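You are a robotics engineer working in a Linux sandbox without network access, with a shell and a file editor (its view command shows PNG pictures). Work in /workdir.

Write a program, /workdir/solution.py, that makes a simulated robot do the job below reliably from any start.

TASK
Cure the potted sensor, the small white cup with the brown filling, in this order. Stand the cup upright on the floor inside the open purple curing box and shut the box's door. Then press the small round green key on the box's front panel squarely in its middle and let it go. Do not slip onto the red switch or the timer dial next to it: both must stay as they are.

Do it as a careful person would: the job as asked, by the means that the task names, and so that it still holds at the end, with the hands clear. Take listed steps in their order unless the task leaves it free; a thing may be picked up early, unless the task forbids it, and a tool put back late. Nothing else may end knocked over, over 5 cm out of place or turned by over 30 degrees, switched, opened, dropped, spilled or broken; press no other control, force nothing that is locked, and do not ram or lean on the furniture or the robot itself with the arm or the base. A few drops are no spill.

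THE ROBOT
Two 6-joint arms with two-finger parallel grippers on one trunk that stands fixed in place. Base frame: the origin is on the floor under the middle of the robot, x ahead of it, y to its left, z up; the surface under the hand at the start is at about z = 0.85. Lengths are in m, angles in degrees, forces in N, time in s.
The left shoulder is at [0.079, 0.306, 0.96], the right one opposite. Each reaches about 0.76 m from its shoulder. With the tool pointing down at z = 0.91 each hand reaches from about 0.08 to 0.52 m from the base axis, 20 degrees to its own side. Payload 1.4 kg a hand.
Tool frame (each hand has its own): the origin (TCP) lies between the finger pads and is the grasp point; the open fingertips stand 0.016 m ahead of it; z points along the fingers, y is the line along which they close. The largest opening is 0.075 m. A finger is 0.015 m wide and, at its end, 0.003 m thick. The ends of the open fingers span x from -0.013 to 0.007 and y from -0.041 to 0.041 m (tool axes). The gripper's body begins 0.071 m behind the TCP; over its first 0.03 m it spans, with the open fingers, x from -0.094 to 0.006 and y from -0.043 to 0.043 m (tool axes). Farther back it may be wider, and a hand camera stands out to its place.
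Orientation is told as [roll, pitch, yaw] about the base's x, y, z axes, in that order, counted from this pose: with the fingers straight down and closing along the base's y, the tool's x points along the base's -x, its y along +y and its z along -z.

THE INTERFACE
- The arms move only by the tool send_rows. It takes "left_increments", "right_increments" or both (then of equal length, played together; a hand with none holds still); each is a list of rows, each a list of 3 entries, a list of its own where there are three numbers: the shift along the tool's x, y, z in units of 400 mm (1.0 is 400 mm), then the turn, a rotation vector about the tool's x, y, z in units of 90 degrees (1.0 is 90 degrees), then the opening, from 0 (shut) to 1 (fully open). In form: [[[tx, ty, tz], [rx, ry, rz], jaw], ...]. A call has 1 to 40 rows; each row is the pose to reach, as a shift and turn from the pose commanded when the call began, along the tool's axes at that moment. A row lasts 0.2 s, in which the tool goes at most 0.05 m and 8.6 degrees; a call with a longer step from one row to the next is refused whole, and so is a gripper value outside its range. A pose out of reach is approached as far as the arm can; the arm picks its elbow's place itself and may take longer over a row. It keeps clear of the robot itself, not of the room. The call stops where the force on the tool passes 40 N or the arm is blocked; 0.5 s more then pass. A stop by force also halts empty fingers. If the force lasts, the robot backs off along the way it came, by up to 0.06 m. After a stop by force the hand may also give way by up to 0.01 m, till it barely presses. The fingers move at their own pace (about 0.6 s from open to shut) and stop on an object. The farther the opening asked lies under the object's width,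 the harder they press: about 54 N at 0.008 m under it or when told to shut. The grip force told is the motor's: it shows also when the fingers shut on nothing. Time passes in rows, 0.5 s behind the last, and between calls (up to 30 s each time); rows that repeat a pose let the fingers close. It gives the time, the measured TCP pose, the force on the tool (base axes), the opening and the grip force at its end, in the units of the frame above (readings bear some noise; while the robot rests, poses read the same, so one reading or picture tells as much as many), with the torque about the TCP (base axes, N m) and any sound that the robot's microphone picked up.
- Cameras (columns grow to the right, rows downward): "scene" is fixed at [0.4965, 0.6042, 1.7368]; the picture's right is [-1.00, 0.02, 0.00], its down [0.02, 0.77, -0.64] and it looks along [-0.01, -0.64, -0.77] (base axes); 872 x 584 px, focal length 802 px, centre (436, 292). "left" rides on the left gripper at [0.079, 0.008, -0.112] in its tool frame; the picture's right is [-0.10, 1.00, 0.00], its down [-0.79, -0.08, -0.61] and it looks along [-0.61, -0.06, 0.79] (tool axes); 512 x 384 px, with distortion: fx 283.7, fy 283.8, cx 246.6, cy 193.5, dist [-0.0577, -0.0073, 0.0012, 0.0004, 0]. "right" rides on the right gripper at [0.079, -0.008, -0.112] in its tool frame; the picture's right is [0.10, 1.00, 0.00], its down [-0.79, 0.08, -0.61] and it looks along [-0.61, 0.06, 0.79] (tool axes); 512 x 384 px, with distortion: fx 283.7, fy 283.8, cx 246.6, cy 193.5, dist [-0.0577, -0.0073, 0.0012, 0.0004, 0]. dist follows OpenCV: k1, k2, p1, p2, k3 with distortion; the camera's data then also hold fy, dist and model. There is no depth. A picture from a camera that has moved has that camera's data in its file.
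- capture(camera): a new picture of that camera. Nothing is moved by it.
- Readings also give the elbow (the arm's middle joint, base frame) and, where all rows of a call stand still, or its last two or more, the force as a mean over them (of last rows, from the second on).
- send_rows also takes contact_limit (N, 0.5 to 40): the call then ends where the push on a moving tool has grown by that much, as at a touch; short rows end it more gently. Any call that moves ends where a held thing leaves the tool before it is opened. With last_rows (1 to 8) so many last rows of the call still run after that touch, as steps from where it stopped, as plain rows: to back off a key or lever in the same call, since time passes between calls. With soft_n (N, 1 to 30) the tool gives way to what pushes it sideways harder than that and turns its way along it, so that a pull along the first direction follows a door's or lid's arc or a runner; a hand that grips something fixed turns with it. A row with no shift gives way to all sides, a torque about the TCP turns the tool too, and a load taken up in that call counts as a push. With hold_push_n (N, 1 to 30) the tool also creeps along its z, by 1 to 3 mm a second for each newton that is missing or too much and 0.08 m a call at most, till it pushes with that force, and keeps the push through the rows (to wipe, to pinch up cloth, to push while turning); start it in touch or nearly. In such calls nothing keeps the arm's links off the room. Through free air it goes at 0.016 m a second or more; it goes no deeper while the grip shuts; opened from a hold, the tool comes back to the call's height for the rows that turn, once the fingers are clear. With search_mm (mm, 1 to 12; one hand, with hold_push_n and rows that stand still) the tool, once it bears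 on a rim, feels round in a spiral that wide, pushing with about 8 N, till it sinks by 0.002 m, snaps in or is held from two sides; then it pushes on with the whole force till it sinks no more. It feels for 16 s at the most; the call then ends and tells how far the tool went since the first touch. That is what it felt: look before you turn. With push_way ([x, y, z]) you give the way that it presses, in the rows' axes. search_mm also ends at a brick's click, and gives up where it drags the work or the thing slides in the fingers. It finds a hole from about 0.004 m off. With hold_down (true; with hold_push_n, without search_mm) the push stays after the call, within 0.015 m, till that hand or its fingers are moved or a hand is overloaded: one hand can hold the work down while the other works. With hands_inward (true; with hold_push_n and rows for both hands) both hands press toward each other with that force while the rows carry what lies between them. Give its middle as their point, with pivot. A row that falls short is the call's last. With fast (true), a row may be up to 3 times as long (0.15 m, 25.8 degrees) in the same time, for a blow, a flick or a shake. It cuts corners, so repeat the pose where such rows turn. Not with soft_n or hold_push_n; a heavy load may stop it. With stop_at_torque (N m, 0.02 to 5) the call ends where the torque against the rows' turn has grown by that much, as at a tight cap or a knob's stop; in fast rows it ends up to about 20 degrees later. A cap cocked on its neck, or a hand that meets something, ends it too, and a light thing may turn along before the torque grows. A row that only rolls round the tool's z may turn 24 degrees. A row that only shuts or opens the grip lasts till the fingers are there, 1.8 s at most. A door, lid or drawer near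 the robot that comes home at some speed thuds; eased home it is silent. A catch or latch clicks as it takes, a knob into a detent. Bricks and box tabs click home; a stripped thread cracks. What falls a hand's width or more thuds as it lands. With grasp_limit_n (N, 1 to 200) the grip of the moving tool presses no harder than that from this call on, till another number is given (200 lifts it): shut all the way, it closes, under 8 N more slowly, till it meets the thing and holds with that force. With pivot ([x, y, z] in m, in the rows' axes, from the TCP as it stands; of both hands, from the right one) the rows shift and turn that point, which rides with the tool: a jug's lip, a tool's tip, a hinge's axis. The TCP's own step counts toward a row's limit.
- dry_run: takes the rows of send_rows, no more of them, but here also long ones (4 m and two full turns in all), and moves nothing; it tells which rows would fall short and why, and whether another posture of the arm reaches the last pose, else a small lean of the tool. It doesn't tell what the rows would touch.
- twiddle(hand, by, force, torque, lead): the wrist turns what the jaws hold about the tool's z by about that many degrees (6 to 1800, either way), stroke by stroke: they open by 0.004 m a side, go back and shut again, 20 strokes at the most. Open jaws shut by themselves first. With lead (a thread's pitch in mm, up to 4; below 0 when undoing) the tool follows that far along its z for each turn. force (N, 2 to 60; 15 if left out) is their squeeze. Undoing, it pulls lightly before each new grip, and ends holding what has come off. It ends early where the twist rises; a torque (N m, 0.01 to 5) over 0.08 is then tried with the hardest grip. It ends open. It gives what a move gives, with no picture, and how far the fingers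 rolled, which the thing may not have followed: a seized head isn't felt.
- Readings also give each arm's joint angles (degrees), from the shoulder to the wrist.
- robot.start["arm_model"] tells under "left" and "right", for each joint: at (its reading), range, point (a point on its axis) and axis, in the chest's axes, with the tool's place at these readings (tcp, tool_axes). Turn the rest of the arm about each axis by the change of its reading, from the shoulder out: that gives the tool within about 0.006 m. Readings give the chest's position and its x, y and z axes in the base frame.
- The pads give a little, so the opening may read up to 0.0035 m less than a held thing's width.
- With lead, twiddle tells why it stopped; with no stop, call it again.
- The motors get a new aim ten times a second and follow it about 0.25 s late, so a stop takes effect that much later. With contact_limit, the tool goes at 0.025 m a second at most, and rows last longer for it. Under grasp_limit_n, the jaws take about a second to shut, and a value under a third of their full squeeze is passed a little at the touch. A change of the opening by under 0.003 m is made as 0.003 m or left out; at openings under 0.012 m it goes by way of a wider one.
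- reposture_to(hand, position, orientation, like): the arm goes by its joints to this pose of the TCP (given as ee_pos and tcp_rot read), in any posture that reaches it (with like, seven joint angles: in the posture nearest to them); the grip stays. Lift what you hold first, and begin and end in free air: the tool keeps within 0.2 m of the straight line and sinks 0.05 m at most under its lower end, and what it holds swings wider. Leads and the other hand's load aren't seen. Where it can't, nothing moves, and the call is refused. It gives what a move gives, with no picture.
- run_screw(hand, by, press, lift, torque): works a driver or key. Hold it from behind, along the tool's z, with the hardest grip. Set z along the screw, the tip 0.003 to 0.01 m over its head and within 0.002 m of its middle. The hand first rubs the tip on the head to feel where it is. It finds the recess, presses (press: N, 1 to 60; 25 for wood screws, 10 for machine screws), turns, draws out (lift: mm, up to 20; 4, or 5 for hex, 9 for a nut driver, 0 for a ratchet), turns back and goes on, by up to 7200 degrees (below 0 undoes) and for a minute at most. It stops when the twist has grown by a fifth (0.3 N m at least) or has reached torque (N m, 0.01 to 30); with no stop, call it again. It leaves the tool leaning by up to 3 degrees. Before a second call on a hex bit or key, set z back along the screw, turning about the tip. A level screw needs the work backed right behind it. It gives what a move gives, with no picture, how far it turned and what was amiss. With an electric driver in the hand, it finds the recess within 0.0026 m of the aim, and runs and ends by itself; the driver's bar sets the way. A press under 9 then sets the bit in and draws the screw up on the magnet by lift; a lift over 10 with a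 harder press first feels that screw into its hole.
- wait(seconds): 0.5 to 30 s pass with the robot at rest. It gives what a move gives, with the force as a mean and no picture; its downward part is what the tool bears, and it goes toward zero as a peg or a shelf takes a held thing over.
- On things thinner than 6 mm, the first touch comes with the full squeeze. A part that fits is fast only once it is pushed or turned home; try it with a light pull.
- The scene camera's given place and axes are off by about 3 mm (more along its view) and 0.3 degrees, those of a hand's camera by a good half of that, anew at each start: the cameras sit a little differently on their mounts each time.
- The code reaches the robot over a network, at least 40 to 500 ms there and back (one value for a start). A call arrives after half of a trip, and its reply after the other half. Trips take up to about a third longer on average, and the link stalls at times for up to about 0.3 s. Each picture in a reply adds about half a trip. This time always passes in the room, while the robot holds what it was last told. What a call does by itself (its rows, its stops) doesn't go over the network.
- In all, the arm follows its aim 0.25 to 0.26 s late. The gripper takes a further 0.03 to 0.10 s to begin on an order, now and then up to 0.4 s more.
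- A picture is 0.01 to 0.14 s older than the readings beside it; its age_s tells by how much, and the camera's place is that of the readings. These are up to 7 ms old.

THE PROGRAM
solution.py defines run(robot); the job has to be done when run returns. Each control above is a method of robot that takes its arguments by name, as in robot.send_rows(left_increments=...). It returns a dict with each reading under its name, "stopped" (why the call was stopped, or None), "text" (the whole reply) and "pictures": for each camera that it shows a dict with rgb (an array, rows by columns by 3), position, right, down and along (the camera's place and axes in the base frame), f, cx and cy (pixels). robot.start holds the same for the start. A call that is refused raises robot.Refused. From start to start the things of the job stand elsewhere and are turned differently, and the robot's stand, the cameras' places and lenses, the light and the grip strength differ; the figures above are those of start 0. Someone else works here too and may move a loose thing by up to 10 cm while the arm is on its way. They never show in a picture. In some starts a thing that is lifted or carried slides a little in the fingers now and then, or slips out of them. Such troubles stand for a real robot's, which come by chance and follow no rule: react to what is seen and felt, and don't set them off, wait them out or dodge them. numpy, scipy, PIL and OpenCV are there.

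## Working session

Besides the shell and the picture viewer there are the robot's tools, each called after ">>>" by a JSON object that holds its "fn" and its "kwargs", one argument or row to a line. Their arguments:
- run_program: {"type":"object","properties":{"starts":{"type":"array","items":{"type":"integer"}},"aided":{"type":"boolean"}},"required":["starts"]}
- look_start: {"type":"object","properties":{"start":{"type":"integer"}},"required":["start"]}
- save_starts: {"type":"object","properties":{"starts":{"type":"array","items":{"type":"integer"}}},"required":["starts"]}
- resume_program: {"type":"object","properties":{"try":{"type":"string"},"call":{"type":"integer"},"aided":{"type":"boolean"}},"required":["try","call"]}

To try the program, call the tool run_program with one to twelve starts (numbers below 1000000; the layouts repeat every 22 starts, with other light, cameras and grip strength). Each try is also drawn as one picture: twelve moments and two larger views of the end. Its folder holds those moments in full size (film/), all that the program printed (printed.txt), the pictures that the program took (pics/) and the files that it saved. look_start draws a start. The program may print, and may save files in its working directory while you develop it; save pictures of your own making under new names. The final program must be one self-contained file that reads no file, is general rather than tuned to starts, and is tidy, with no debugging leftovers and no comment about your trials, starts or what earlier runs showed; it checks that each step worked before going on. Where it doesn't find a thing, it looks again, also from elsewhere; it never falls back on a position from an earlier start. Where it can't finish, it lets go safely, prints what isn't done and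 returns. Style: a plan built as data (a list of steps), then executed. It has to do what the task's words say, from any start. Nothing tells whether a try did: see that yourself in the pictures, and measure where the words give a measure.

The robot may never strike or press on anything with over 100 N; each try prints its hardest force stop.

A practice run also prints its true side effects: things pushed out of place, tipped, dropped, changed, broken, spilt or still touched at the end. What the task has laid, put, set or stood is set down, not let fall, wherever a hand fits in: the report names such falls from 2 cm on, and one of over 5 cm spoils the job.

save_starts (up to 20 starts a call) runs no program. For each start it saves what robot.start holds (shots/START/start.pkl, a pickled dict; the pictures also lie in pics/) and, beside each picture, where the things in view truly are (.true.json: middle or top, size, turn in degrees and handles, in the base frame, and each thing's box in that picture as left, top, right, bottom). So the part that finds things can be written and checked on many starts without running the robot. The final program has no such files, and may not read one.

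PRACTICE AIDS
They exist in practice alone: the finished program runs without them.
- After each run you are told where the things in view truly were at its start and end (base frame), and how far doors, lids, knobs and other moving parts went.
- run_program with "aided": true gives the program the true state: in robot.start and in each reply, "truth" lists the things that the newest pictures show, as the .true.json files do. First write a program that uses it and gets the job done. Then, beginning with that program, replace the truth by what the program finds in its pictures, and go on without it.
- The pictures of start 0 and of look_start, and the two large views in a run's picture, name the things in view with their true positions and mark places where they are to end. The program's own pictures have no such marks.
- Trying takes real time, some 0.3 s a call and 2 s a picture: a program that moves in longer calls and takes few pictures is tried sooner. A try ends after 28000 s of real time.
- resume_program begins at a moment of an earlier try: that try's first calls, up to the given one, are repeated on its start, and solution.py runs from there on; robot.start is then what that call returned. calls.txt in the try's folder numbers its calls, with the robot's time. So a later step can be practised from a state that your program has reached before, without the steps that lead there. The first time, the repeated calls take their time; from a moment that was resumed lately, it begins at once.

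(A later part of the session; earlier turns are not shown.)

```bash
cd /workdir; cat src/b_vision.py; cat src/z_dev.py
```

```text
# ------------------------------------------------------------------------------------ vision

PURPLE, LIGHT, GREEN, RED = range(4)                   # the maps of a picture that edges are sought in


class View:
    """A picture, with its camera's pose and the colour maps that things are found in."""

    def __init__(self, picture):
        axes = np.column_stack([picture[name] for name in ("right", "down", "along")])
        self.camera = Pose(np.array(picture["position"], float), Rotation.from_matrix(axes).as_matrix())
        self.lens = np.array([[picture["f"], 0, picture["cx"]],
                              [0, picture.get("fy", picture["f"]), picture["cy"]], [0, 0, 1.0]])
        self.distortion = np.array(picture.get("dist", np.zeros(5)), float)
        rgb = cv2.GaussianBlur(picture["rgb"].astype(np.float32), (0, 0), 0.8)
        red, green, blue = np.moveaxis(rgb / (rgb.mean(2, keepdims=True) + 12), 2, 0)
        purple = np.minimum(0.2 * red + 0.8 * blue - green + 0.03, 0.14 + 2 * (red - green))
        self.maps = np.array([np.clip(purple / 0.18, 0, 1), 0.45 * np.sqrt(rgb.mean(2)),
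                              np.maximum(rgb[..., 1] - rgb[..., [0, 2]].max(2), 0) / 30,
                              np.maximum(rgb[..., 0] - rgb[..., 1:].max(2), 0) / 60])
        self.brown = np.minimum(red - green, green - blue)
        self.hidden = np.zeros(rgb.shape[:2], np.uint8)
        self.placed = False                            # whether the box in it has placed the camera

    def project(self, points):
        x, y, z = np.moveaxis(self.camera.inner(points), -1, 0)
        u, v = x / np.maximum(z, 1e-3), y / np.maximum(z, 1e-3)
        k1, k2, p1, p2, k3 = self.distortion
        r = np.minimum(u * u + v * v, 2.0)
        bent = np.stack([u * k + 2 * p1 * u * v + p2 * (r + 2 * u * u),
                         v * k + 2 * p2 * u * v + p1 * (r + 2 * v * v)], -1)
        return bent * np.diag(self.lens)[:2] + self.lens[:2, 2]

    def rays(self, pixels):
        flat = cv2.undistortPoints(np.array(pixels, float).reshape(-1, 1, 2), self.lens, self.distortion)
        return np.column_stack([flat[:, 0], np.ones(len(flat))]) @ self.camera.R.T

    def on_plane(self, pixels, point, normal=UP):
        rays = self.rays(pixels)
        return self.camera.p + rays * ((point - self.camera.p) @ normal / (rays @ normal))[:, None]

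    def hide(self, points, margin=6):
        """Mark the part of the picture that a convex thing covers."""
        hull = cv2.convexHull(np.clip(self.project(points), -3000, 3000).astype(np.int32))
        cv2.fillConvexPoly(self.hidden, hull, 1)
        cv2.polylines(self.hidden, [hull], True, 1, 2 * margin)

    def shows(self, pixels):
        return sample(self.hidden, pixels, order=0, mode="constant", cval=1) == 0


def sample(image, pixels, order=1, mode="nearest", cval=0):
    return map_coordinates(image, [pixels[..., 1], pixels[..., 0]], order=order, mode=mode, cval=cval)


def blobs(mask, least):
    """The middles and areas of the connected parts of a mask, the largest first."""
    _, _, stats, middles = cv2.connectedComponentsWithStats(mask.astype(np.uint8))
    areas = stats[1:, cv2.CC_STAT_AREA]
    return [(middles[1 + i], areas[i]) for i in np.argsort(-areas) if areas[i] >= least]


Fit = namedtuple("Fit", "found count share doubt")
Trace = namedtuple("Trace", "seen pixels along across contrast layers")
EITHER = 2


class Outline:
    """The edges of a thing, to be fitted to a picture.

    A subclass gives `thing(x)` for the unknowns x, `edges(thing, eye)` as points and directions, the
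    `layers` (maps) that they show in, and `contrast(thing, eye)`: for each point +1 if the map rises
    toward direction x line of sight, -1 if it falls, EITHER if that is open, 0 if no edge shows there.
    """
    faintest, layers = 0.15, LIGHT

    def trace(self, view, x):
        thing, eye = self.thing(x), view.camera.p
        points, ways = self.edges(thing, eye)
        pixels, contrast = view.project(points), self.contrast(thing, eye)
        seen = np.flatnonzero((contrast != 0) & view.shows(pixels))
        along = unit(view.project(points[seen] + 1e-3 * ways[seen]) - pixels[seen])
        return Trace(seen, pixels[seen], along, along[:, ::-1] * [1, -1], contrast[seen],
                     np.broadcast_to(self.layers, len(points))[seen])

    @staticmethod
    def rise(slope, contrast):
        return np.where(contrast == EITHER, np.abs(slope), slope * contrast)

    def align(self, view, trace, span, twists, scales):
        """The traced pixels, shifted, twisted and scaled to lie best on the picture's edges."""
        soft = [cv2.GaussianBlur(layer, (0, 0), 1.0 + span / 40) for layer in view.maps]
        down, right = (np.pad(slope * (view.hidden == 0), [(0, 0), (1, 1), (1, 1)])
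                       for slope in np.gradient(soft, axis=(1, 2)))
        steps = np.arange(-span, span + 1, 1 + span // 15)
        shifts = np.array(list(product(steps, steps)))[:, None]
        middle, best = trace.pixels.mean(0), (-np.inf, trace.pixels)
        for twist, scale in product(twists, scales):
            moved = middle + scale * (trace.pixels - middle) @ turn("z", twist)[:2, :2] + shifts
            u, v = np.moveaxis(np.clip(np.rint(moved).astype(int) + 1, 0, np.array(down.shape[:0:-1]) - 1), -1, 0)
            slope = right[trace.layers, v, u] * trace.across[:, 0] + down[trace.layers, v, u] * trace.across[:, 1]
            score = np.tanh(1.5 * self.rise(slope, trace.contrast) / self.faintest).sum(1)
            if score.max() > best[0]:
                best = score.max(), moved[score.argmax()]
        return best[1]

    def match(self, view, trace, reach):
        """The edge within `reach` pixels across each point, and whether there is one."""
        steps = np.arange(-reach - 1, reach + 1.1, 0.5)
        grid = (trace.pixels[:, None, None] + steps[:, None, None] * trace.across[:, None, None]
                + np.linspace(-3, 3, 5)[:, None] * trace.along[:, None, None])
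        profile = np.zeros(grid.shape[:2])
        for layer in set(trace.layers):
            profile[trace.layers == layer] = sample(view.maps[layer], grid[trace.layers == layer]).mean(2)
        slope, steps = self.rise(profile[:, 4:] - profile[:, :-4], trace.contrast[:, None]), steps[2:-2]
        peak = (slope * (1 - 0.4 * np.abs(steps) / reach)).argmax(1)
        near = np.abs(steps - steps[peak][:, None]) <= 2
        top = (slope * near).max(1)
        weight = np.maximum(slope - 0.6 * top[:, None], 0) * near + 1e-9
        found = trace.pixels + trace.across * ((weight * steps).sum(1) / weight.sum(1))[:, None]
        return found, (top > self.faintest) & view.shows(found)

    def fit(self, view, spread, reaches, search=None):
        """Fit the unknowns, which are expected within `spread` of zero."""
        spread, x = np.array(spread, float), np.zeros(len(spread))
        for reach in [0] * bool(search) + list(reaches):
            trace = self.trace(view, x)
            if len(trace.seen) < 12:
                return Fit(self.thing(x), 0, 0.0, spread)
            found, good = self.match(view, trace, reach) if reach else (self.align(view, trace, *search), True)
            nudged = [self.edges(self.thing(x + nudge), view.camera.p)[0][trace.seen]
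                      for nudge in np.diag(spread / 100)]
            slopes = 100 * ((view.project(np.array(nudged)) - trace.pixels) * trace.across).sum(2).T
            gaps = ((found - trace.pixels) * trace.across).sum(1)
            misses = np.zeros(len(gaps))
            for _ in range(8):
                weights = 0.15 * good / (max(0.6, reach / 4) ** 2 + misses ** 2)
                knowledge = slopes.T @ (slopes * weights[:, None]) + np.eye(len(x))
                step = np.linalg.solve(knowledge, slopes.T @ (weights * gaps) - x / spread)
                misses = gaps - slopes @ step
            x = x + step * spread
        count = int((good & (np.abs(misses) < 1.3)).sum())
        return Fit(self.thing(x), count, count / len(gaps), spread * np.sqrt(np.diag(np.linalg.inv(knowledge))))


def panel_mark(x, y, z):
    """Points and directions of a closed line that runs round a mark on the panel, through y and z."""
    points = np.column_stack([np.full(len(y), x), y, z])
    ahead = np.roll(points, -1, 0)
    return (points + ahead) / 2, unit(ahead - points)


class BoxOutline(Outline):
    """The box's purple parts, inner corners, key and switch. Unknown: shift, turn about `pivot`, door."""
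    round_, square = np.radians(np.arange(0, 360, 15)), np.interp(np.arange(0, 4, 1 / 6), range(5), [-1, 1, 1, -1, -1])
    parts = [(PURPLE, block_edges(CASE + [PANEL])), (LIGHT, block_edges([CAVITY], 0.008)),
             (GREEN, panel_mark(KEY[0] + 0.002, KEY[1] + KEY_RADIUS * np.cos(round_), KEY[2] + KEY_RADIUS * np.sin(round_))),
             (RED, panel_mark(SWITCH[0], SWITCH[1] + 0.0085 * square, SWITCH[2] + 0.0132 * np.roll(square, 6)))]
    case = [np.vstack(lines) for lines in zip(*(lines for _, lines in parts))]
    frame = block_edges(DOOR_FRAME)
    layers = np.concatenate([np.full(len(lines[0]), layer) for layer, lines in parts + [(PURPLE, frame)]])

    def __init__(self, box, pivot):
        self.box, self.pivot = box, pivot

    def thing(self, x):
        twist = spin(x[3:6])
        return Box(Pose(self.pivot + twist @ (self.box.pose.p - self.pivot) + x[:3], twist @ self.box.pose.R),
                   self.box.door + x[6])

    def edges(self, box, eye):
        parts = ((box.pose, self.case), (box.door_pose, self.frame))
        return (np.vstack([pose.outer(points) for pose, (points, _) in parts]),
                np.vstack([ways @ pose.R.T for pose, (_, ways) in parts]))

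    def contrast(self, box, eye):
        points, ways = self.edges(box, eye)
        aside = 0.0012 * unit(np.cross(ways, points - eye))
        (depth, purple), (other_depth, other) = (box.first_hit(eye, points - eye + s * aside) for s in (1, -1))
        in_front = np.minimum(depth, other_depth) > 0.96
        facing = box.pose.inner(eye)[0] < -0.1
        inner = EITHER * (facing and box.door > 45) * (box.pose.inner(points)[:, 0] > 0.04)
        return np.choose(self.layers, [np.trunc(purple - other), inner, -1 * facing, -1 * facing]) * in_front


class CupOutline(Outline):
    """The rim, sides and foot of the cup. Unknown: shift and tilt."""
    faintest = 0.075
    angles, shares = np.arange(5.0, 360, 10), np.linspace(0.1, 0.9, 9)

    def __init__(self, cup):
        self.cup = cup

    def thing(self, x):
        return Pose(self.cup.p + x[:3], self.cup.R @ spin([x[3], x[4], 0]))

    def edges(self, cup, eye):
        spot = cup.inner(eye)
        facing, points, ways = bearing(spot), [], []
        for radius, depth in ((CUP_RIM, 0.0), (CUP_BORE, 0.0), (CUP_FOOT, CUP_HEIGHT)):
            points.append(cup_ring(cup, radius, depth, facing + self.angles))
            ways.append(cup_ring(cup, 1.0, 0.0, facing + self.angles + 90) - cup.p)
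        graze = self.graze(spot)
        for angle in (facing + graze, facing - graze):
            top, foot = cup_ring(cup, CUP_RIM, 0.0, [angle]), cup_ring(cup, CUP_FOOT, CUP_HEIGHT, [angle])
            points.append(top + self.shares[:, None] * (foot - top))
            ways.append(np.tile(unit(foot - top), (len(self.shares), 1)))
        return np.vstack(points), np.vstack(ways)

    @staticmethod
    def graze(spot):
        """How far round the cup its wall can be seen from a spot in its frame."""
        radius = CUP_RIM + (CUP_RIM - CUP_FOOT) * spot[2] / CUP_HEIGHT
        return np.degrees(np.arccos(np.clip(radius / np.hypot(*spot[:2]), -1, 1)))

    def contrast(self, cup, eye):
        spot = cup.inner(eye)
        slope = np.degrees(np.arctan2(spot[2], np.hypot(*spot[:2])))
        near = np.minimum(self.angles, 360 - self.angles) < self.graze(spot)
        if slope < 2:
            rim, bore = EITHER * near, 0 * near
        elif slope < 13:
            rim, bore = EITHER * ~near, -1 * near
        else:
            rim, bore = np.ones(len(near)), -np.ones(len(near))
        return np.r_[rim, bore, EITHER * near, np.full(2 * len(self.shares), EITHER * (slope < 75))]


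class FingerOutline(Outline):
    """The wedge of the shut fingers in their own camera. Unknown: shift in the tool frame."""
    heights = np.linspace(0.013, -0.058, 40)

    def __init__(self, tool):
        self.tool = tool
        width = np.interp(-self.heights, -FINGER_EDGE[:, 1], FINGER_EDGE[:, 0])
        sides = [np.column_stack([np.full(len(width), FINGER_FACE), s * width, self.heights]) for s in (1, -1)]
        self.points = np.vstack(sides + [[FINGER_FACE, y, 0.015] for y in (-0.001, 0.0, 0.001)])
        self.ways = unit(np.vstack([np.gradient(sides[0], axis=0), -np.gradient(sides[1], axis=0)]
                                   + [[0, 1, 0]] * 3))

    def thing(self, x):
        return x

    def edges(self, shift, eye):
        return self.tool.outer(self.points + shift), self.ways @ self.tool.R.T

    def contrast(self, shift, eye):
        return np.full(len(self.points), EITHER)


def picture_grid(view, step):
    rows, columns = view.hidden.shape
    return np.array(list(product(range(step // 2, columns, step), range(step // 2, rows, step))), float)


def door_angle(view, box):
    """The angle at which the door covers the most purple and the least else."""
    grid = picture_grid(view, 4)
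    sweep = view.project(box.pose.outer(corners(((-0.25, -0.25, 0.0), (0.03, 0.09, 0.24)))))
    grid = grid[np.all((grid > sweep.min(0)) & (grid < sweep.max(0)), 1)]
    rays, vote = view.rays(grid), sample(view.maps[PURPLE], grid) - 0.3
    angles = np.arange(0.0, 112, 4)
    return max(angles, key=lambda angle: Box(box.pose, angle).first_hit(view.camera.p, rays)[1] @ vote)


def refit_box(view, box, spread, search=None):
    outline = BoxOutline(box, box.pose.outer([0.1, -0.18, 0.12]))
    return outline.fit(view, spread, (10, 6, 4, 3, 2), search)


def find_box(view):
    """The box in a picture that shows most of it, or None."""
    grid = picture_grid(view, 12)
    rays, purple = view.rays(grid), sample(view.maps[PURPLE], grid, order=0) > 0.5
    if purple.sum() < 30:
        return None
    height = (BENCH_HEIGHT + 0.15) * UP
    middle = view.on_plane(np.median(grid[purple], 0), height)[0]
    guesses = []
    for yaw in bearing(middle) + np.arange(-80, 81, 10):
        pose = Pose(middle - turn("z", yaw) @ [0.1, -0.16, 0.15], turn("z", yaw))
        for _ in range(3):
            drawn = Box(pose, 90.0).first_hit(view.camera.p, rays)[1] > 0
            if drawn.any():
                pose = pose.shifted(middle - view.on_plane(np.median(grid[drawn], 0), height)[0])
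        guesses.append(((drawn & purple).sum() / (drawn | purple).sum(), Box(pose, 90.0)))
    guesses.sort(key=lambda guess: -guess[0])
    fits = [refit_box(view, box, [0.05, 0.05, 0.002, 0.05, 0.05, 15, 5], (30, [0], [1])) for _, box in guesses[:4]]
    box = max(fits, key=lambda fit: fit.count).found
    box = Box(Pose(box.pose.p * [1, 1, 0] + BENCH_HEIGHT * UP, turn("z", box.yaw)), door_angle(view, box))
    fit = refit_box(view, box, [0.02, 0.02, 0.001, 0.01, 0.01, 5, 5])
    if fit.count < 150 or fit.share < 0.4:
        return None
    middle = fit.found.pose.outer([0.1, -0.18, 0.12])
    middle = view.on_plane(view.project(middle), (BENCH_HEIGHT + 0.12) * UP)[0]
    axes = turn("z", fit.found.yaw)
    return Box(Pose(middle - axes @ [0.1, -0.18, 0.12], axes), fit.found.door)


def fit_cup(view, cup, slack, tilt):
    """The cup within about `slack` of where it is expected, and `tilt` of that attitude."""
    distance = np.linalg.norm(cup.p - view.camera.p)
    span, stretch = int(view.lens[0, 0] * slack / distance) + 2, slack / distance
    scales = 1 + np.linspace(-stretch, stretch, 2 * int(stretch / 0.03) + 1) * (stretch > 0.03)
    twists = np.arange(-1, 2) * tilt if tilt > 1 else [0]
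    return CupOutline(cup).fit(view, [slack] * 3 + [tilt] * 2, (3, 2, 2, 1.5), (span, twists, scales))


def filling_share(view, cup):
    """How much of the filling that should show from here is brown."""
    spots = np.vstack([cup_ring(cup, radius, CUP_HEIGHT - CUP_FILLING, np.arange(0, 360, 15))
                       for radius in (0.008, 0.015, 0.021)])
    pixels = view.project(spots)
    in_sight = np.linalg.norm(view.on_plane(pixels, cup.p, cup.R[:, 2]) - cup.p, axis=1) < CUP_BORE - 0.002
    return (sample(view.brown, pixels[in_sight]) > 0.15).mean() if in_sight.any() else 0.0


def spot_cups(view, wanted):
    """Rough poses of cups, on the bench or the box's floor, whose filling would show as a brown patch."""
    cups = []
    for (pixel, area), base in product(blobs((view.brown > 0.17) & (view.hidden == 0), 8)[:40], (0.0, FLOOR)):
        spot = view.on_plane(pixel, (BENCH_HEIGHT + base + CUP_FILLING) * UP)[0]
        sight = spot - view.camera.p
        size = area * (view.camera.inner(spot)[2] / view.lens[0, 0]) ** 2
        if sight[2] < 0 and 4e-5 < size < 2.6e-3:
            masked = min((CUP_HEIGHT - CUP_FILLING) / -sight[2] * np.hypot(*sight[:2]), 2 * CUP_BORE)
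            spot = spot - level(bearing(sight)) * masked / 2 + (CUP_HEIGHT - CUP_FILLING) * UP
            if wanted(spot):
                cups.append(Pose(spot, np.eye(3)))
    return cups


def find_cup(view, wanted, slack, tilt):
    """The white cup with the brown filling, seen from above, or None."""
    fits = [fit_cup(view, cup, slack, tilt) for cup in spot_cups(view, wanted)]
    fits = [fit for fit in fits if fit.share > 0.65 and fit.count > 55 and filling_share(view, fit.found) > 0.4]
    return max(fits, key=lambda fit: fit.count).found if fits else None


def find_key(view, box):
    """The middle of the green key's face, or None."""
    expected = box.pose.outer(KEY)
    for pixel, area in blobs(view.maps[GREEN] > 0.4, 40):
        spot = view.on_plane(pixel, box.pose.outer(KEY * [0.5, 1, 1]), box.pose.R[:, 0])[0]
        spot = spot + box.pose.R[:, 0] * KEY[0] / 2
        if np.linalg.norm(spot - expected) < 0.008:
            return spot
    return None


def read_display(view, box):
    """Which spots of the display are lit; NaN where it can't be seen."""
    (x, right, low), (_, left, high) = DISPLAY
    spots = [(x, y, z) for z in np.linspace(low, high, 8) for y in np.linspace(left, right, 24)]
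    pixels = view.project(box.pose.outer(spots))
    lit = cv2.GaussianBlur((view.maps[GREEN] > 0.5).astype(np.float32), (0, 0), 1.5)
    return np.where(view.shows(pixels), sample(lit, pixels), np.nan)




# ---- development logging (not part of the program)
import pickle as _pk, traceback as _tb, time as _time
np.set_printoptions(precision=1, suppress=True, linewidth=200)
_N = [0]; _JOB = [None]; _LAST = [None]; _KEEP = []
def _log(*a):
    with open("log.txt", "a") as f: print(*a, file=f)
def _bx(p):
    j = _JOB[0]
    return (j.box.pose.inner(p) if j and j.box else p) * 1e3
_vi = View.__init__
def _view_init(self, picture):
    _vi(self, picture); self.rgb = picture["rgb"]; _N[0] += 1; self.n = _N[0]; self.k = 0; self.pic = picture
View.__init__ = _view_init
_fit = Outline.fit
def _dfit(self, view, spread, reaches, search=None):
    r = _fit(self, view, spread, reaches, search)
    kind = type(self).__name__[:3]
    scene = view.rgb.shape[1] > 600
    if kind == "Box":
        if scene: txt = "p %s yaw %.1f door %.1f" % (r.found.pose.p * 1e3, r.found.yaw, r.found.door)
        else:
            C = self.box.pose.times(r.found.pose.inverse())
            txt = "shift %s rot %s door %.1f doubt %s" % ((C.outer(self.pivot) - self.pivot) @ self.box.pose.R * 1e3, spin_of(C.R) @ self.box.pose.R, r.found.door, r.doubt * [1e3, 1e3, 1e3, 1, 1, 1, 1])
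    elif kind == "Cup": txt = "at %s moved %s lean %.1f doubt %s" % (_bx(r.found.p), (r.found.p - self.cup.p) * 1e3, lean(r.found), r.doubt * [1e3, 1e3, 1e3, 1, 1])
    else: txt = "shift %s doubt %s" % (r.found * 1e3, r.doubt * 1e3)
    if not scene or r.share > 0.6: _log("  fit", view.n, "scene" if scene else "", kind, r.count, "%.2f" % r.share, txt)
    if not scene and (kind != "Cup" or r.share > 0.4 or not hasattr(view, "cupd")):
        view.cupd = 1
        if not hasattr(view, "im"): view.im = (255 * (view.rgb / 255) ** 0.7).astype(np.uint8)
        pts = self.edges(r.found, view.camera.p)[0][self.contrast(r.found, view.camera.p) != 0]
        px = view.project(pts); px = px[view.shows(px)]
        for u in px: cv2.circle(view.im, tuple(int(c) for c in np.rint(u)), 1, {"Box": (255, 255, 0), "Cup": (255, 0, 0), "Fin": (0, 255, 255)}[kind], -1)
        cv2.putText(view.im, str(view.n), (5, 20), 0, 0.7, (255, 255, 0), 2)
        cv2.imwrite("o%03d.jpg" % view.n, view.im[:, :, ::-1])
    return r
Outline.fit = _dfit
_av = Arm.view
def _dview(self):
    v = _av(self)
    j = _JOB[0]
    _KEEP.append(dict(n=v.n, side=self.side, pic=v.pic, read=tuple(self.read), opening=self.opening, flaws=self.flaws.copy(), lens=self.lens_shift.copy(),
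                      held=self.held and tuple(self.held), box=j.box and (tuple(j.box.pose), j.box.door), cup=j.cup and tuple(j.cup), truth=_LAST[0], lead=self.lead.copy()))
    return v
Arm.view = _dview
_fo = Arm.follow
def _dfollow(self, poses, touching=False):
    _TOUCH[0] = touching
    try: _fo(self, poses, touching)
    finally:
        t = self.tool
        _log(" ", self.side[0], "T" if touching else "-", len(poses), "to", _bx(poses[-1].p), "err", (t.p - poses[-1].p) * 1e3, "%.1f" % np.linalg.norm(spin_of(t.R @ poses[-1].R.T)), "F", self.force, "o %.1f" % (self.opening * 1e3), "bend %.0f" % self.joints[2], "CLICK" if self.clicked else "")
Arm.follow = _dfollow
_MOVES = []
_se = Arm.send
def _dsend(self, commands, **o):
    before = self.joints.copy(); c0 = joint_angles(self.shoulder, self.command)
    try: _se(self, commands, **o)
    finally: _MOVES.append(dict(side=self.side, before=before, after=self.joints.copy(), cmds=np.array([c0] + [joint_angles(self.shoulder, c) for c in commands]), held=bool(self.held), lead=self.lead.copy(), lags=self.lags.copy(), step=self.in_step, touch=_TOUCH[0]))
Arm.send = _dsend
_TOUCH = [False]
_le = Arm.learn
def _dlearn(self, tool):
    _le(self, tool); _log("     flaws", self.flaws * ([1] * 6 + [1e3] * 3), "tool", _bx(tool.p))
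Arm.learn = _dlearn
def _wrap(name):
    f = getattr(Job, name)
    def g(self, *a, **k):
        _JOB[0] = self; _log(name, "t=%.0f" % _R[0].clock)
        r = f(self, *a, **k)
        if name == "plan_loading": _log("   ->", r.arm.side, np.round(r[1:], 3).tolist())
        if name == "watch_cup" and a[0].held: _log("   held", a[0].held.p * 1e3, "lean %.1f" % lean(a[0].tool.times(a[0].held)))
        return r
    setattr(Job, name, g); return f, g
_M = dict(_wrap(n) for n in "survey fetch_cup load_cup shut_door press_key clear_hands take_bearings search_cup sight_cup grasp watch_cup set_down plan_loading push_until_click measure_door let_go recover nudge_cup".split() if hasattr(Job, n))
PLAN = [s._replace(do=_M.get(s.do, s.do)) for s in PLAN]
_ti = Trouble.__init__
def _dti(self, *a):
    _ti(self, *a); _log("TROUBLE", *a)
Trouble.__init__ = _dti
_rd = read_display
def read_display(view, box):
    r = _rd(view, box)
    _log("   display", "%.2f" % np.isnan(r).mean(), "%.3f" % np.nanmean(r), "change %.3f" % np.nanmean(np.abs(r - _DISP[0])) if _DISP else ""); _DISP[:] = [r]
    return r
_DISP = []
_fk = find_key
def find_key(view, box):
    r = _fk(view, box); _log("   key", None if r is None else _bx(r)); return r
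_R = [None]
class _Spy:
    def __init__(s, r): s.r = r; s.start = r.start; s.Refused = r.Refused; s.clock = 0; s.calls = 0
    def __getattr__(s, name):
        f = getattr(s.r, name)
        def g(**k):
            s.calls += 1
            r = f(**k); s.clock = r.get("clock", s.clock)
            if r.get("heard"): _log("     heard", r["heard"], "call", s.calls)
            if name == "capture" and "truth" in r:
                T = {t["name"]: t for t in r["truth"]}; _LAST[0] = T
                c, d = T.get("potted sensor cup"), T.get("curing box door")
                if d: s.o = np.array(d["pivot"])
                if "curing box start key" in T: s.yaw = bearing(T["curing box start key"]["axis"])
                if c and hasattr(s, "o") and hasattr(s, "yaw"): _log("     TRUE cup", (np.array(c["centre"]) - s.o) @ turn("z", s.yaw) * 1e3 + [0, 0, 22.5], "tilt", c["tilt"], "door", d and d["now"])
            return r
        return g
_run = run
def run(robot):
    _R[0] = _Spy(robot); t = _time.time()
    try: _run(_R[0])
    except Exception: _log(_tb.format_exc()); print(_tb.format_exc()[-400:])
    finally:
        _pk.dump(_KEEP, open("views.pkl", "wb")); _pk.dump(_MOVES, open("moves.pkl", "wb")); _log("END clock %.0f real %.0f calls %d" % (_R[0].clock, _time.time() - t, _R[0].calls))
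_puc = Job.push_until_click
def _dpuc(self, arm, pose, way, step, most, hardest):
    _puc(self, arm, pose, way, step, most, hardest)
    if step < 0.0025:
        v = self.look(arm); tip = arm.tool.outer(FINGERTIP); _log("   PRESSED tip", _bx(tip), "placed", v.placed)
        u = v.project(tip).astype(int)
        cv2.imwrite("press.png", cv2.resize((255 * (v.rgb / 255) ** 0.7).astype(np.uint8)[max(u[1] - 50, 0):u[1] + 50, u[0] - 50:u[0] + 50, ::-1], None, fx=4, fy=4, interpolation=cv2.INTER_CUBIC))
Job.push_until_click = _dpuc
```

```bash
cd /workdir; ls runs; ls runs/014* | head -30; for d in runs/014*/*; do echo $d; grep -n "PRESSED" $d/log.txt; done; tail -40 $(ls -d runs/014*/*55*)/log.txt
```

```text
003_start6
004_start13
005_start13
006_start12
006_start19
007_start13
008_start0
008_start17
008_start21
008_start5
008_start8
008_start9
009_start0
009_start1
009_start14
009_start15
009_start3
009_start5
010_start10
010_start2
010_start3
010_start31
010_start4
010_start7
011_start11
011_start16
011_start3
011_start7
012_start18
012_start20
012_start40
012_start41
012_start42
012_start43
012_start44
012_start45
012_start46
012_start6
013_start47
013_start48
013_start49
013_start50
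013_start51
013_start6
014_start52
014_start53
014_start54
014_start55
014_start56
014_start57
014_start58
014_start59
015_start0
runs/014_start52:
calls.txt
film
film.png
log.txt
moves.pkl
o001.jpg
o002.jpg
o006.jpg
o007.jpg
o008.jpg
o009.jpg
o010.jpg
o011.jpg
o012.jpg
o013.jpg
o014.jpg
o015.jpg
o016.jpg
o017.jpg
o018.jpg
o019.jpg
o020.jpg
o022.jpg
o023.jpg
o024.jpg
o025.jpg
o026.jpg
o027.jpg
pics
runs/014_start52/calls.txt
runs/014_start52/film
runs/014_start52/film.png
runs/014_start52/log.txt
runs/014_start52/moves.pkl
runs/014_start52/o001.jpg
runs/014_start52/o002.jpg
runs/014_start52/o006.jpg
runs/014_start52/o007.jpg
runs/014_start52/o008.jpg
runs/014_start52/o009.jpg
runs/014_start52/o010.jpg
runs/014_start52/o011.jpg
runs/014_start52/o012.jpg
runs/014_start52/o013.jpg
runs/014_start52/o014.jpg
runs/014_start52/o015.jpg
runs/014_start52/o016.jpg
runs/014_start52/o017.jpg
runs/014_start52/o018.jpg
runs/014_start52/o019.jpg
runs/014_start52/o020.jpg
runs/014_start52/o022.jpg
runs/014_start52/o023.jpg
runs/014_start52/o024.jpg
runs/014_start52/o025.jpg
runs/014_start52/o026.jpg
runs/014_start52/o027.jpg
runs/014_start52/pics
runs/014_start52/press.png
runs/014_start52/printed.txt
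runs/014_start52/solution.py
runs/014_start52/views.pkl
runs/014_start53/calls.txt
runs/014_start53/film
runs/014_start53/film.png
runs/014_start53/log.txt
runs/014_start53/moves.pkl
runs/014_start53/o001.jpg
runs/014_start53/o002.jpg
runs/014_start53/o006.jpg
runs/014_start53/o007.jpg
runs/014_start53/o008.jpg
runs/014_start53/o009.jpg
runs/014_start53/o010.jpg
runs/014_start53/o011.jpg
runs/014_start53/o012.jpg
runs/014_start53/o013.jpg
runs/014_start53/o014.jpg
runs/014_start53/o015.jpg
runs/014_start53/o016.jpg
runs/014_start53/o017.jpg
runs/014_start53/o018.jpg
runs/014_start53/o019.jpg
runs/014_start53/o020.jpg
runs/014_start53/o022.jpg
runs/014_start53/o024.jpg
runs/014_start53/o025.jpg
runs/014_start53/o026.jpg
runs/014_start53/o027.jpg
runs/014_start53/o028.jpg
runs/014_start53/o029.jpg
runs/014_start53/o030.jpg
runs/014_start53/pics
runs/014_start53/press.png
runs/014_start53/printed.txt
runs/014_start53/solution.py
runs/014_start53/views.pkl
runs/014_start54/calls.txt
runs/014_start54/film
runs/014_start54/film.png
runs/014_start54/log.txt
runs/014_start54/moves.pkl
runs/014_start54/o001.jpg
runs/014_start54/o002.jpg
runs/014_start54/o006.jpg
runs/014_start54/o007.jpg
runs/014_start54/o008.jpg
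runs/014_start54/o009.jpg
runs/014_start54/o011.jpg
runs/014_start54/o012.jpg
runs/014_start54/o013.jpg
runs/014_start54/o014.jpg
runs/014_start54/o015.jpg
runs/014_start54/o016.jpg
runs/014_start54/o017.jpg
runs/014_start54/o018.jpg
runs/014_start54/o019.jpg
runs/014_start54/o020.jpg
runs/014_start54/o021.jpg
runs/014_start54/o022.jpg
runs/014_start54/o023.jpg
runs/014_start54/o024.jpg
runs/014_start54/o026.jpg
runs/014_start54/o027.jpg
runs/014_start54/o028.jpg
runs/014_start54/o029.jpg
runs/014_start54/o030.jpg
runs/014_start54/o031.jpg
runs/014_start54/o032.jpg
runs/014_start54/pics
runs/014_start54/press.png
runs/014_start54/printed.txt
runs/014_start54/solution.py
runs/014_start54/views.pkl
runs/014_start55/calls.txt
runs/014_start55/film
runs/014_start55/film.png
runs/014_start55/log.txt
runs/014_start55/moves.pkl
runs/014_start55/o001.jpg
runs/014_start55/o002.jpg
runs/014_start55/o006.jpg
runs/014_start55/o007.jpg
runs/014_start55/o008.jpg
runs/014_start55/o009.jpg
runs/014_start55/o011.jpg
runs/014_start55/o012.jpg
runs/014_start55/o013.jpg
runs/014_start55/o014.jpg
runs/014_start55/o015.jpg
runs/014_start55/o016.jpg
runs/014_start55/o017.jpg
runs/014_start55/o018.jpg
runs/014_start55/o019.jpg
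runs/014_start55/o020.jpg
runs/014_start55/o021.jpg
runs/014_start55/o022.jpg
runs/014_start55/o023.jpg
runs/014_start55/o024.jpg
runs/014_start55/o026.jpg
runs/014_start55/o027.jpg
runs/014_start55/o028.jpg
runs/014_start55/o029.jpg
runs/014_start55/o030.jpg
runs/014_start55/o031.jpg
runs/014_start55/pics
runs/014_start55/press.png
runs/014_start55/printed.txt
runs/014_start55/solution.py
runs/014_start55/views.pkl
runs/014_start56/calls.txt
runs/014_start56/film
runs/014_start56/film.png
runs/014_start56/log.txt
runs/014_start56/moves.pkl
runs/014_start56/o001.jpg
runs/014_start56/o002.jpg
runs/014_start56/o006.jpg
runs/014_start56/o007.jpg
runs/014_start56/o008.jpg
runs/014_start56/o009.jpg
runs/014_start56/o010.jpg
runs/014_start56/o011.jpg
runs/014_start56/o012.jpg
runs/014_start56/o013.jpg
runs/014_start56/o014.jpg
runs/014_start56/o015.jpg
runs/014_start56/o016.jpg
runs/014_start56/o017.jpg
runs/014_start56/o018.jpg
runs/014_start56/o019.jpg
runs/014_start56/o020.jpg
runs/014_start56/o022.jpg
runs/014_start56/o023.jpg
runs/014_start56/o024.jpg
runs/014_start56/o025.jpg
runs/014_start56/o026.jpg
runs/014_start56/o027.jpg
runs/014_start56/o028.jpg
runs/014_start56/o029.jpg
runs/014_start56/pics
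runs/014_start56/press.png
runs/014_start56/printed.txt
runs/014_start56/solution.py
runs/014_start56/views.pkl
runs/014_start57/calls.txt
runs/014_start57/film
runs/014_start57/film.png
runs/014_start57/log.txt
runs/014_start57/moves.pkl
runs/014_start57/o001.jpg
runs/014_start57/o002.jpg
runs/014_start57/o006.jpg
runs/014_start57/o007.jpg
runs/014_start57/o008.jpg
runs/014_start57/o009.jpg
runs/014_start57/o010.jpg
runs/014_start57/o011.jpg
runs/014_start57/o012.jpg
runs/014_start57/o013.jpg
runs/014_start57/o014.jpg
runs/014_start57/o015.jpg
runs/014_start57/o016.jpg
runs/014_start57/o017.jpg
runs/014_start57/o018.jpg
runs/014_start57/o019.jpg
runs/014_start57/o020.jpg
runs/014_start57/o022.jpg
runs/014_start57/o023.jpg
runs/014_start57/o024.jpg
runs/014_start57/o025.jpg
runs/014_start57/o026.jpg
runs/014_start57/o027.jpg
runs/014_start57/o028.jpg
runs/014_start57/o029.jpg
runs/014_start57/pics
runs/014_start57/press.png
runs/014_start57/printed.txt
runs/014_start57/solution.py
runs/014_start57/views.pkl
runs/014_start58/calls.txt
runs/014_start58/film
runs/014_start58/film.png
runs/014_start58/log.txt
runs/014_start58/moves.pkl
runs/014_start58/o001.jpg
runs/014_start58/o002.jpg
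runs/014_start58/o006.jpg
runs/014_start58/o007.jpg
runs/014_start58/o008.jpg
runs/014_start58/o009.jpg
runs/014_start58/o010.jpg
runs/014_start58/o011.jpg
runs/014_start58/o012.jpg
runs/014_start58/o013.jpg
runs/014_start58/o014.jpg
runs/014_start58/o015.jpg
runs/014_start58/o016.jpg
runs/014_start58/o017.jpg
runs/014_start58/o018.jpg
runs/014_start58/o019.jpg
runs/014_start58/o020.jpg
runs/014_start58/o022.jpg
runs/014_start58/o023.jpg
runs/014_start58/o024.jpg
runs/014_start58/o025.jpg
runs/014_start58/o026.jpg
runs/014_start58/o027.jpg
runs/014_start58/pics
runs/014_start58/press.png
runs/014_start58/printed.txt
runs/014_start58/solution.py
runs/014_start58/views.pkl
runs/014_start59/calls.txt
runs/014_start59/film
runs/014_start59/film.png
runs/014_start59/log.txt
runs/014_start59/moves.pkl
runs/014_start59/o001.jpg
runs/014_start59/o002.jpg
runs/014_start59/o006.jpg
runs/014_start59/o007.jpg
runs/014_start59/o008.jpg
runs/014_start59/o009.jpg
runs/014_start59/o010.jpg
runs/014_start59/o011.jpg
runs/014_start59/o012.jpg
runs/014_start59/o013.jpg
runs/014_start59/o014.jpg
runs/014_start59/o015.jpg
runs/014_start59/o016.jpg
runs/014_start59/o017.jpg
runs/014_start59/o018.jpg
runs/014_start59/o019.jpg
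runs/014_start59/o020.jpg
runs/014_start59/o021.jpg
runs/014_start59/o022.jpg
runs/014_start59/o024.jpg
runs/014_start59/o025.jpg
runs/014_start59/o026.jpg
runs/014_start59/o027.jpg
runs/014_start59/o028.jpg
runs/014_start59/o029.jpg
runs/014_start59/pics
runs/014_start59/press.png
runs/014_start59/printed.txt
runs/014_start59/solution.py
runs/014_start59/views.pklgrep: runs/014_start52/calls.txt/log.txt: Not a directory
grep: runs/014_start52/film/log.txt: No such file or directory
grep: runs/014_start52/film.png/log.txt: Not a directory
grep: runs/014_start52/log.txt/log.txt: Not a directory
grep: runs/014_start52/moves.pkl/log.txt: Not a directory
grep: runs/014_start52/o001.jpg/log.txt: Not a directory
grep: runs/014_start52/o002.jpg/log.txt: Not a directory
grep: runs/014_start52/o006.jpg/log.txt: Not a directory
grep: runs/014_start52/o007.jpg/log.txt: Not a directory
grep: runs/014_start52/o008.jpg/log.txt: Not a directory
grep: runs/014_start52/o009.jpg/log.txt: Not a directory
grep: runs/014_start52/o010.jpg/log.txt: Not a directory
grep: runs/014_start52/o011.jpg/log.txt: Not a directory
grep: runs/014_start52/o012.jpg/log.txt: Not a directory
grep: runs/014_start52/o013.jpg/log.txt: Not a directory
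grep: runs/014_start52/o014.jpg/log.txt: Not a directory
grep: runs/014_start52/o015.jpg/log.txt: Not a directory
grep: runs/014_start52/o016.jpg/log.txt: Not a directory
grep: runs/014_start52/o017.jpg/log.txt: Not a directory
grep: runs/014_start52/o018.jpg/log.txt: Not a directory
grep: runs/014_start52/o019.jpg/log.txt: Not a directory
grep: runs/014_start52/o020.jpg/log.txt: Not a directory
grep: runs/014_start52/o022.jpg/log.txt: Not a directory
grep: runs/014_start52/o023.jpg/log.txt: Not a directory
grep: runs/014_start52/o024.jpg/log.txt: Not a directory
grep: runs/014_start52/o025.jpg/log.txt: Not a directory
grep: runs/014_start52/o026.jpg/log.txt: Not a directory
grep: runs/014_start52/o027.jpg/log.txt: Not a directory
grep: runs/014_start52/pics/log.txt: No such file or directory
grep: runs/014_start52/press.png/log.txt: Not a directory
grep: runs/014_start52/printed.txt/log.txt: Not a directory
grep: runs/014_start52/solution.py/log.txt: Not a directory
grep: runs/014_start52/views.pkl/log.txt: Not a directory
grep: runs/014_start53/calls.txt/log.txt: Not a directory
grep: runs/014_start53/film/log.txt: No such file or directory
grep: runs/014_start53/film.png/log.txt: Not a directory
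grep: runs/014_start53/log.txt/log.txt: Not a directory
grep: runs/014_start53/moves.pkl/log.txt: Not a directory
grep: runs/014_start53/o001.jpg/log.txt: Not a directory
grep: runs/014_start53/o002.jpg/log.txt: Not a directory
grep: runs/014_start53/o006.jpg/log.txt: Not a directory
grep: runs/014_start53/o007.jpg/log.txt: Not a directory
grep: runs/014_start53/o008.jpg/log.txt: Not a directory
grep: runs/014_start53/o009.jpg/log.txt: Not a directory
grep: runs/014_start53/o010.jpg/log.txt: Not a directory
grep: runs/014_start53/o011.jpg/log.txt: Not a directory
grep: runs/014_start53/o012.jpg/log.txt: Not a directory
grep: runs/014_start53/o013.jpg/log.txt: Not a directory
grep: runs/014_start53/o014.jpg/log.txt: Not a directory
grep: runs/014_start53/o015.jpg/log.txt: Not a directory
grep: runs/014_start53/o016.jpg/log.txt: Not a directory
grep: runs/014_start53/o017.jpg/log.txt: Not a directory
grep: runs/014_start53/o018.jpg/log.txt: Not a directory
grep: runs/014_start53/o019.jpg/log.txt: Not a directory
grep: runs/014_start53/o020.jpg/log.txt: Not a directory
grep: runs/014_start53/o022.jpg/log.txt: Not a directory
grep: runs/014_start53/o024.jpg/log.txt: Not a directory
grep: runs/014_start53/o025.jpg/log.txt: Not a directory
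grep: runs/014_start53/o026.jpg/log.txt: Not a directory
grep: runs/014_start53/o027.jpg/log.txt: Not a directory
grep: runs/014_start53/o028.jpg/log.txt: Not a directory
grep: runs/014_start53/o029.jpg/log.txt: Not a directory
grep: runs/014_start53/o030.jpg/log.txt: Not a directory
grep: runs/014_start53/pics/log.txt: No such file or directory
grep: runs/014_start53/press.png/log.txt: Not a directory
grep: runs/014_start53/printed.txt/log.txt: Not a directory
grep: runs/014_start53/solution.py/log.txt: Not a directory
grep: runs/014_start53/views.pkl/log.txt: Not a directory
grep: runs/014_start54/calls.txt/log.txt: Not a directory
grep: runs/014_start54/film/log.txt: No such file or directory
grep: runs/014_start54/film.png/log.txt: Not a directory
grep: runs/014_start54/log.txt/log.txt: Not a directory
grep: runs/014_start54/moves.pkl/log.txt: Not a directory
grep: runs/014_start54/o001.jpg/log.txt: Not a directory
grep: runs/014_start54/o002.jpg/log.txt: Not a directory
grep: runs/014_start54/o006.jpg/log.txt: Not a directory
grep: runs/014_start54/o007.jpg/log.txt: Not a directory
grep: runs/014_start54/o008.jpg/log.txt: Not a directory
grep: runs/014_start54/o009.jpg/log.txt: Not a directory
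grep: runs/014_start54/o011.jpg/log.txt: Not a directory
grep: runs/014_start54/o012.jpg/log.txt: Not a directory
grep: runs/014_start54/o013.jpg/log.txt: Not a directory
grep: runs/014_start54/o014.jpg/log.txt: Not a directory
grep: runs/014_start54/o015.jpg/log.txt: Not a directory
grep: runs/014_start54/o016.jpg/log.txt: Not a directory
grep: runs/014_start54/o017.jpg/log.txt: Not a directory
grep: runs/014_start54/o018.jpg/log.txt: Not a directory
grep: runs/014_start54/o019.jpg/log.txt: Not a directory
grep: runs/014_start54/o020.jpg/log.txt: Not a directory
grep: runs/014_start54/o021.jpg/log.txt: Not a directory
grep: runs/014_start54/o022.jpg/log.txt: Not a directory
grep: runs/014_start54/o023.jpg/log.txt: Not a directory
grep: runs/014_start54/o024.jpg/log.txt: Not a directory
grep: runs/014_start54/o026.jpg/log.txt: Not a directory
grep: runs/014_start54/o027.jpg/log.txt: Not a directory
grep: runs/014_start54/o028.jpg/log.txt: Not a directory
grep: runs/014_start54/o029.jpg/log.txt: Not a directory
grep: runs/014_start54/o030.jpg/log.txt: Not a directory
grep: runs/014_start54/o031.jpg/log.txt: Not a directory
grep: runs/014_start54/o032.jpg/log.txt: Not a directory
grep: runs/014_start54/pics/log.txt: No such file or directory
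grep: runs/014_start54/press.png/log.txt: Not a directory
grep: runs/014_start54/printed.txt/log.txt: Not a directory
grep: runs/014_start54/solution.py/log.txt: Not a directory
grep: runs/014_start54/views.pkl/log.txt: Not a directory
grep: runs/014_start55/calls.txt/log.txt: Not a directory
grep: runs/014_start55/film/log.txt: No such file or directory
grep: runs/014_start55/film.png/log.txt: Not a directory
grep: runs/014_start55/log.txt/log.txt: Not a directory
grep: runs/014_start55/moves.pkl/log.txt: Not a directory
grep: runs/014_start55/o001.jpg/log.txt: Not a directory
grep: runs/014_start55/o002.jpg/log.txt: Not a directory
grep: runs/014_start55/o006.jpg/log.txt: Not a directory
grep: runs/014_start55/o007.jpg/log.txt: Not a directory
grep: runs/014_start55/o008.jpg/log.txt: Not a directory
grep: runs/014_start55/o009.jpg/log.txt: Not a directory
grep: runs/014_start55/o011.jpg/log.txt: Not a directory
grep: runs/014_start55/o012.jpg/log.txt: Not a directory
grep: runs/014_start55/o013.jpg/log.txt: Not a directory
grep: runs/014_start55/o014.jpg/log.txt: Not a directory
grep: runs/014_start55/o015.jpg/log.txt: Not a directory
grep: runs/014_start55/o016.jpg/log.txt: Not a directory
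grep: runs/014_start55/o017.jpg/log.txt: Not a directory
grep: runs/014_start55/o018.jpg/log.txt: Not a directory
grep: runs/014_start55/o019.jpg/log.txt: Not a directory
grep: runs/014_start55/o020.jpg/log.txt: Not a directory
grep: runs/014_start55/o021.jpg/log.txt: Not a directory
grep: runs/014_start55/o022.jpg/log.txt: Not a directory
grep: runs/014_start55/o023.jpg/log.txt: Not a directory
grep: runs/014_start55/o024.jpg/log.txt: Not a directory
grep: runs/014_start55/o026.jpg/log.txt: Not a directory
grep: runs/014_start55/o027.jpg/log.txt: Not a directory
grep: runs/014_start55/o028.jpg/log.txt: Not a directory
grep: runs/014_start55/o029.jpg/log.txt: Not a directory
grep: runs/014_start55/o030.jpg/log.txt: Not a directory
grep: runs/014_start55/o031.jpg/log.txt: Not a directory
grep: runs/014_start55/pics/log.txt: No such file or directory
grep: runs/014_start55/press.png/log.txt: Not a directory
grep: runs/014_start55/printed.txt/log.txt: Not a directory
grep: runs/014_start55/solution.py/log.txt: Not a directory
grep: runs/014_start55/views.pkl/log.txt: Not a directory
grep: runs/014_start56/calls.txt/log.txt: Not a directory
grep: runs/014_start56/film/log.txt: No such file or directory
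grep: runs/014_start56/film.png/log.txt: Not a directory
grep: runs/014_start56/log.txt/log.txt: Not a directory
grep: runs/014_start56/moves.pkl/log.txt: Not a directory
grep: runs/014_start56/o001.jpg/log.txt: Not a directory
grep: runs/014_start56/o002.jpg/log.txt: Not a directory
grep: runs/014_start56/o006.jpg/log.txt: Not a directory
grep: runs/014_start56/o007.jpg/log.txt: Not a directory
grep: runs/014_start56/o008.jpg/log.txt: Not a directory
grep: runs/014_start56/o009.jpg/log.txt: Not a directory
grep: runs/014_start56/o010.jpg/log.txt: Not a directory
grep: runs/014_start56/o011.jpg/log.txt: Not a directory
grep: runs/014_start56/o012.jpg/log.txt: Not a directory
grep: runs/014_start56/o013.jpg/log.txt: Not a directory
grep: runs/014_start56/o014.jpg/log.txt: Not a directory
grep: runs/014_start56/o015.jpg/log.txt: Not a directory
grep: runs/014_start56/o016.jpg/log.txt: Not a directory
grep: runs/014_start56/o017.jpg/log.txt: Not a directory
grep: runs/014_start56/o018.jpg/log.txt: Not a directory
grep: runs/014_start56/o019.jpg/log.txt: Not a directory
grep: runs/014_start56/o020.jpg/log.txt: Not a directory
grep: runs/014_start56/o022.jpg/log.txt: Not a directory
grep: runs/014_start56/o023.jpg/log.txt: Not a directory
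grep: runs/014_start56/o024.jpg/log.txt: Not a directory
grep: runs/014_start56/o025.jpg/log.txt: Not a directory
grep: runs/014_start56/o026.jpg/log.txt: Not a directory
grep: runs/014_start56/o027.jpg/log.txt: Not a directory
grep: runs/014_start56/o028.jpg/log.txt: Not a directory
grep: runs/014_start56/o029.jpg/log.txt: Not a directory
grep: runs/014_start56/pics/log.txt: No such file or directory
grep: runs/014_start56/press.png/log.txt: Not a directory
grep: runs/014_start56/printed.txt/log.txt: Not a directory
grep: runs/014_start56/solution.py/log.txt: Not a directory
grep: runs/014_start56/views.pkl/log.txt: Not a directory
grep: runs/014_start57/calls.txt/log.txt: Not a directory
grep: runs/014_start57/film/log.txt: No such file or directory
grep: runs/014_start57/film.png/log.txt: Not a directory
grep: runs/014_start57/log.txt/log.txt: Not a directory
grep: runs/014_start57/moves.pkl/log.txt: Not a directory
grep: runs/014_start57/o001.jpg/log.txt: Not a directory
grep: runs/014_start57/o002.jpg/log.txt: Not a directory
grep: runs/014_start57/o006.jpg/log.txt: Not a directory
grep: runs/014_start57/o007.jpg/log.txt: Not a directory
grep: runs/014_start57/o008.jpg/log.txt: Not a directory
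grep: runs/014_start57/o009.jpg/log.txt: Not a directory
grep: runs/014_start57/o010.jpg/log.txt: Not a directory
grep: runs/014_start57/o011.jpg/log.txt: Not a directory
grep: runs/014_start57/o012.jpg/log.txt: Not a directory
grep: runs/014_start57/o013.jpg/log.txt: Not a directory
grep: runs/014_start57/o014.jpg/log.txt: Not a directory
grep: runs/014_start57/o015.jpg/log.txt: Not a directory
grep: runs/014_start57/o016.jpg/log.txt: Not a directory
grep: runs/014_start57/o017.jpg/log.txt: Not a directory
grep: runs/014_start57/o018.jpg/log.txt: Not a directory
grep: runs/014_start57/o019.jpg/log.txt: Not a directory
grep: runs/014_start57/o020.jpg/log.txt: Not a directory
grep: runs/014_start57/o022.jpg/log.txt: Not a directory
grep: runs/014_start57/o023.jpg/log.txt: Not a directory
grep: runs/014_start57/o024.jpg/log.txt: Not a directory
grep: runs/014_start57/o025.jpg/log.txt: Not a directory
grep: runs/014_start57/o026.jpg/log.txt: Not a directory
grep: runs/014_start57/o027.jpg/log.txt: Not a directory
grep: runs/014_start57/o028.jpg/log.txt: Not a directory
grep: runs/014_start57/o029.jpg/log.txt: Not a directory
grep: runs/014_start57/pics/log.txt: No such file or directory
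grep: runs/014_start57/press.png/log.txt: Not a directory
grep: runs/014_start57/printed.txt/log.txt: Not a directory
grep: runs/014_start57/solution.py/log.txt: Not a directory
grep: runs/014_start57/views.pkl/log.txt: Not a directory
grep: runs/014_start58/calls.txt/log.txt: Not a directory
grep: runs/014_start58/film/log.txt: No such file or directory
grep: runs/014_start58/film.png/log.txt: Not a directory
grep: runs/014_start58/log.txt/log.txt: Not a directory
grep: runs/014_start58/moves.pkl/log.txt: Not a directory
grep: runs/014_start58/o001.jpg/log.txt: Not a directory
grep: runs/014_start58/o002.jpg/log.txt: Not a directory
grep: runs/014_start58/o006.jpg/log.txt: Not a directory
grep: runs/014_start58/o007.jpg/log.txt: Not a directory
grep: runs/014_start58/o008.jpg/log.txt: Not a directory
grep: runs/014_start58/o009.jpg/log.txt: Not a directory
grep: runs/014_start58/o010.jpg/log.txt: Not a directory
grep: runs/014_start58/o011.jpg/log.txt: Not a directory
grep: runs/014_start58/o012.jpg/log.txt: Not a directory
grep: runs/014_start58/o013.jpg/log.txt: Not a directory
grep: runs/014_start58/o014.jpg/log.txt: Not a directory
grep: runs/014_start58/o015.jpg/log.txt: Not a directory
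grep: runs/014_start58/o016.jpg/log.txt: Not a directory
grep: runs/014_start58/o017.jpg/log.txt: Not a directory
grep: runs/014_start58/o018.jpg/log.txt: Not a directory
grep: runs/014_start58/o019.jpg/log.txt: Not a directory
grep: runs/014_start58/o020.jpg/log.txt: Not a directory
grep: runs/014_start58/o022.jpg/log.txt: Not a directory
grep: runs/014_start58/o023.jpg/log.txt: Not a directory
grep: runs/014_start58/o024.jpg/log.txt: Not a directory
grep: runs/014_start58/o025.jpg/log.txt: Not a directory
grep: runs/014_start58/o026.jpg/log.txt: Not a directory
grep: runs/014_start58/o027.jpg/log.txt: Not a directory
grep: runs/014_start58/pics/log.txt: No such file or directory
grep: runs/014_start58/press.png/log.txt: Not a directory
grep: runs/014_start58/printed.txt/log.txt: Not a directory
grep: runs/014_start58/solution.py/log.txt: Not a directory
grep: runs/014_start58/views.pkl/log.txt: Not a directory
grep: runs/014_start59/calls.txt/log.txt: Not a directory
grep: runs/014_start59/film/log.txt: No such file or directory
grep: runs/014_start59/film.png/log.txt: Not a directory
grep: runs/014_start59/log.txt/log.txt: Not a directory
grep: runs/014_start59/moves.pkl/log.txt: Not a directory
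grep: runs/014_start59/o001.jpg/log.txt: Not a directory
grep: runs/014_start59/o002.jpg/log.txt: Not a directory
grep: runs/014_start59/o006.jpg/log.txt: Not a directory
grep: runs/014_start59/o007.jpg/log.txt: Not a directory
grep: runs/014_start59/o008.jpg/log.txt: Not a directory
grep: runs/014_start59/o009.jpg/log.txt: Not a directory
grep: runs/014_start59/o010.jpg/log.txt: Not a directory
grep: runs/014_start59/o011.jpg/log.txt: Not a directory
grep: runs/014_start59/o012.jpg/log.txt: Not a directory
grep: runs/014_start59/o013.jpg/log.txt: Not a directory
grep: runs/014_start59/o014.jpg/log.txt: Not a directory
grep: runs/014_start59/o015.jpg/log.txt: Not a directory
grep: runs/014_start59/o016.jpg/log.txt: Not a directory
grep: runs/014_start59/o017.jpg/log.txt: Not a directory
grep: runs/014_start59/o018.jpg/log.txt: Not a directory
grep: runs/014_start59/o019.jpg/log.txt: Not a directory
grep: runs/014_start59/o020.jpg/log.txt: Not a directory
grep: runs/014_start59/o021.jpg/log.txt: Not a directory
grep: runs/014_start59/o022.jpg/log.txt: Not a directory
grep: runs/014_start59/o024.jpg/log.txt: Not a directory
grep: runs/014_start59/o025.jpg/log.txt: Not a directory
grep: runs/014_start59/o026.jpg/log.txt: Not a directory
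grep: runs/014_start59/o027.jpg/log.txt: Not a directory
grep: runs/014_start59/o028.jpg/log.txt: Not a directory
grep: runs/014_start59/o029.jpg/log.txt: Not a directory
grep: runs/014_start59/pics/log.txt: No such file or directory
grep: runs/014_start59/press.png/log.txt: Not a directory
grep: runs/014_start59/printed.txt/log.txt: Not a directory
grep: runs/014_start59/solution.py/log.txt: Not a directory
grep: runs/014_start59/views.pkl/log.txt: Not a directory
ls: cannot access 'runs/014*/*55*': No such file or directory
tail: cannot open '/log.txt' for reading: No such file or directory
```

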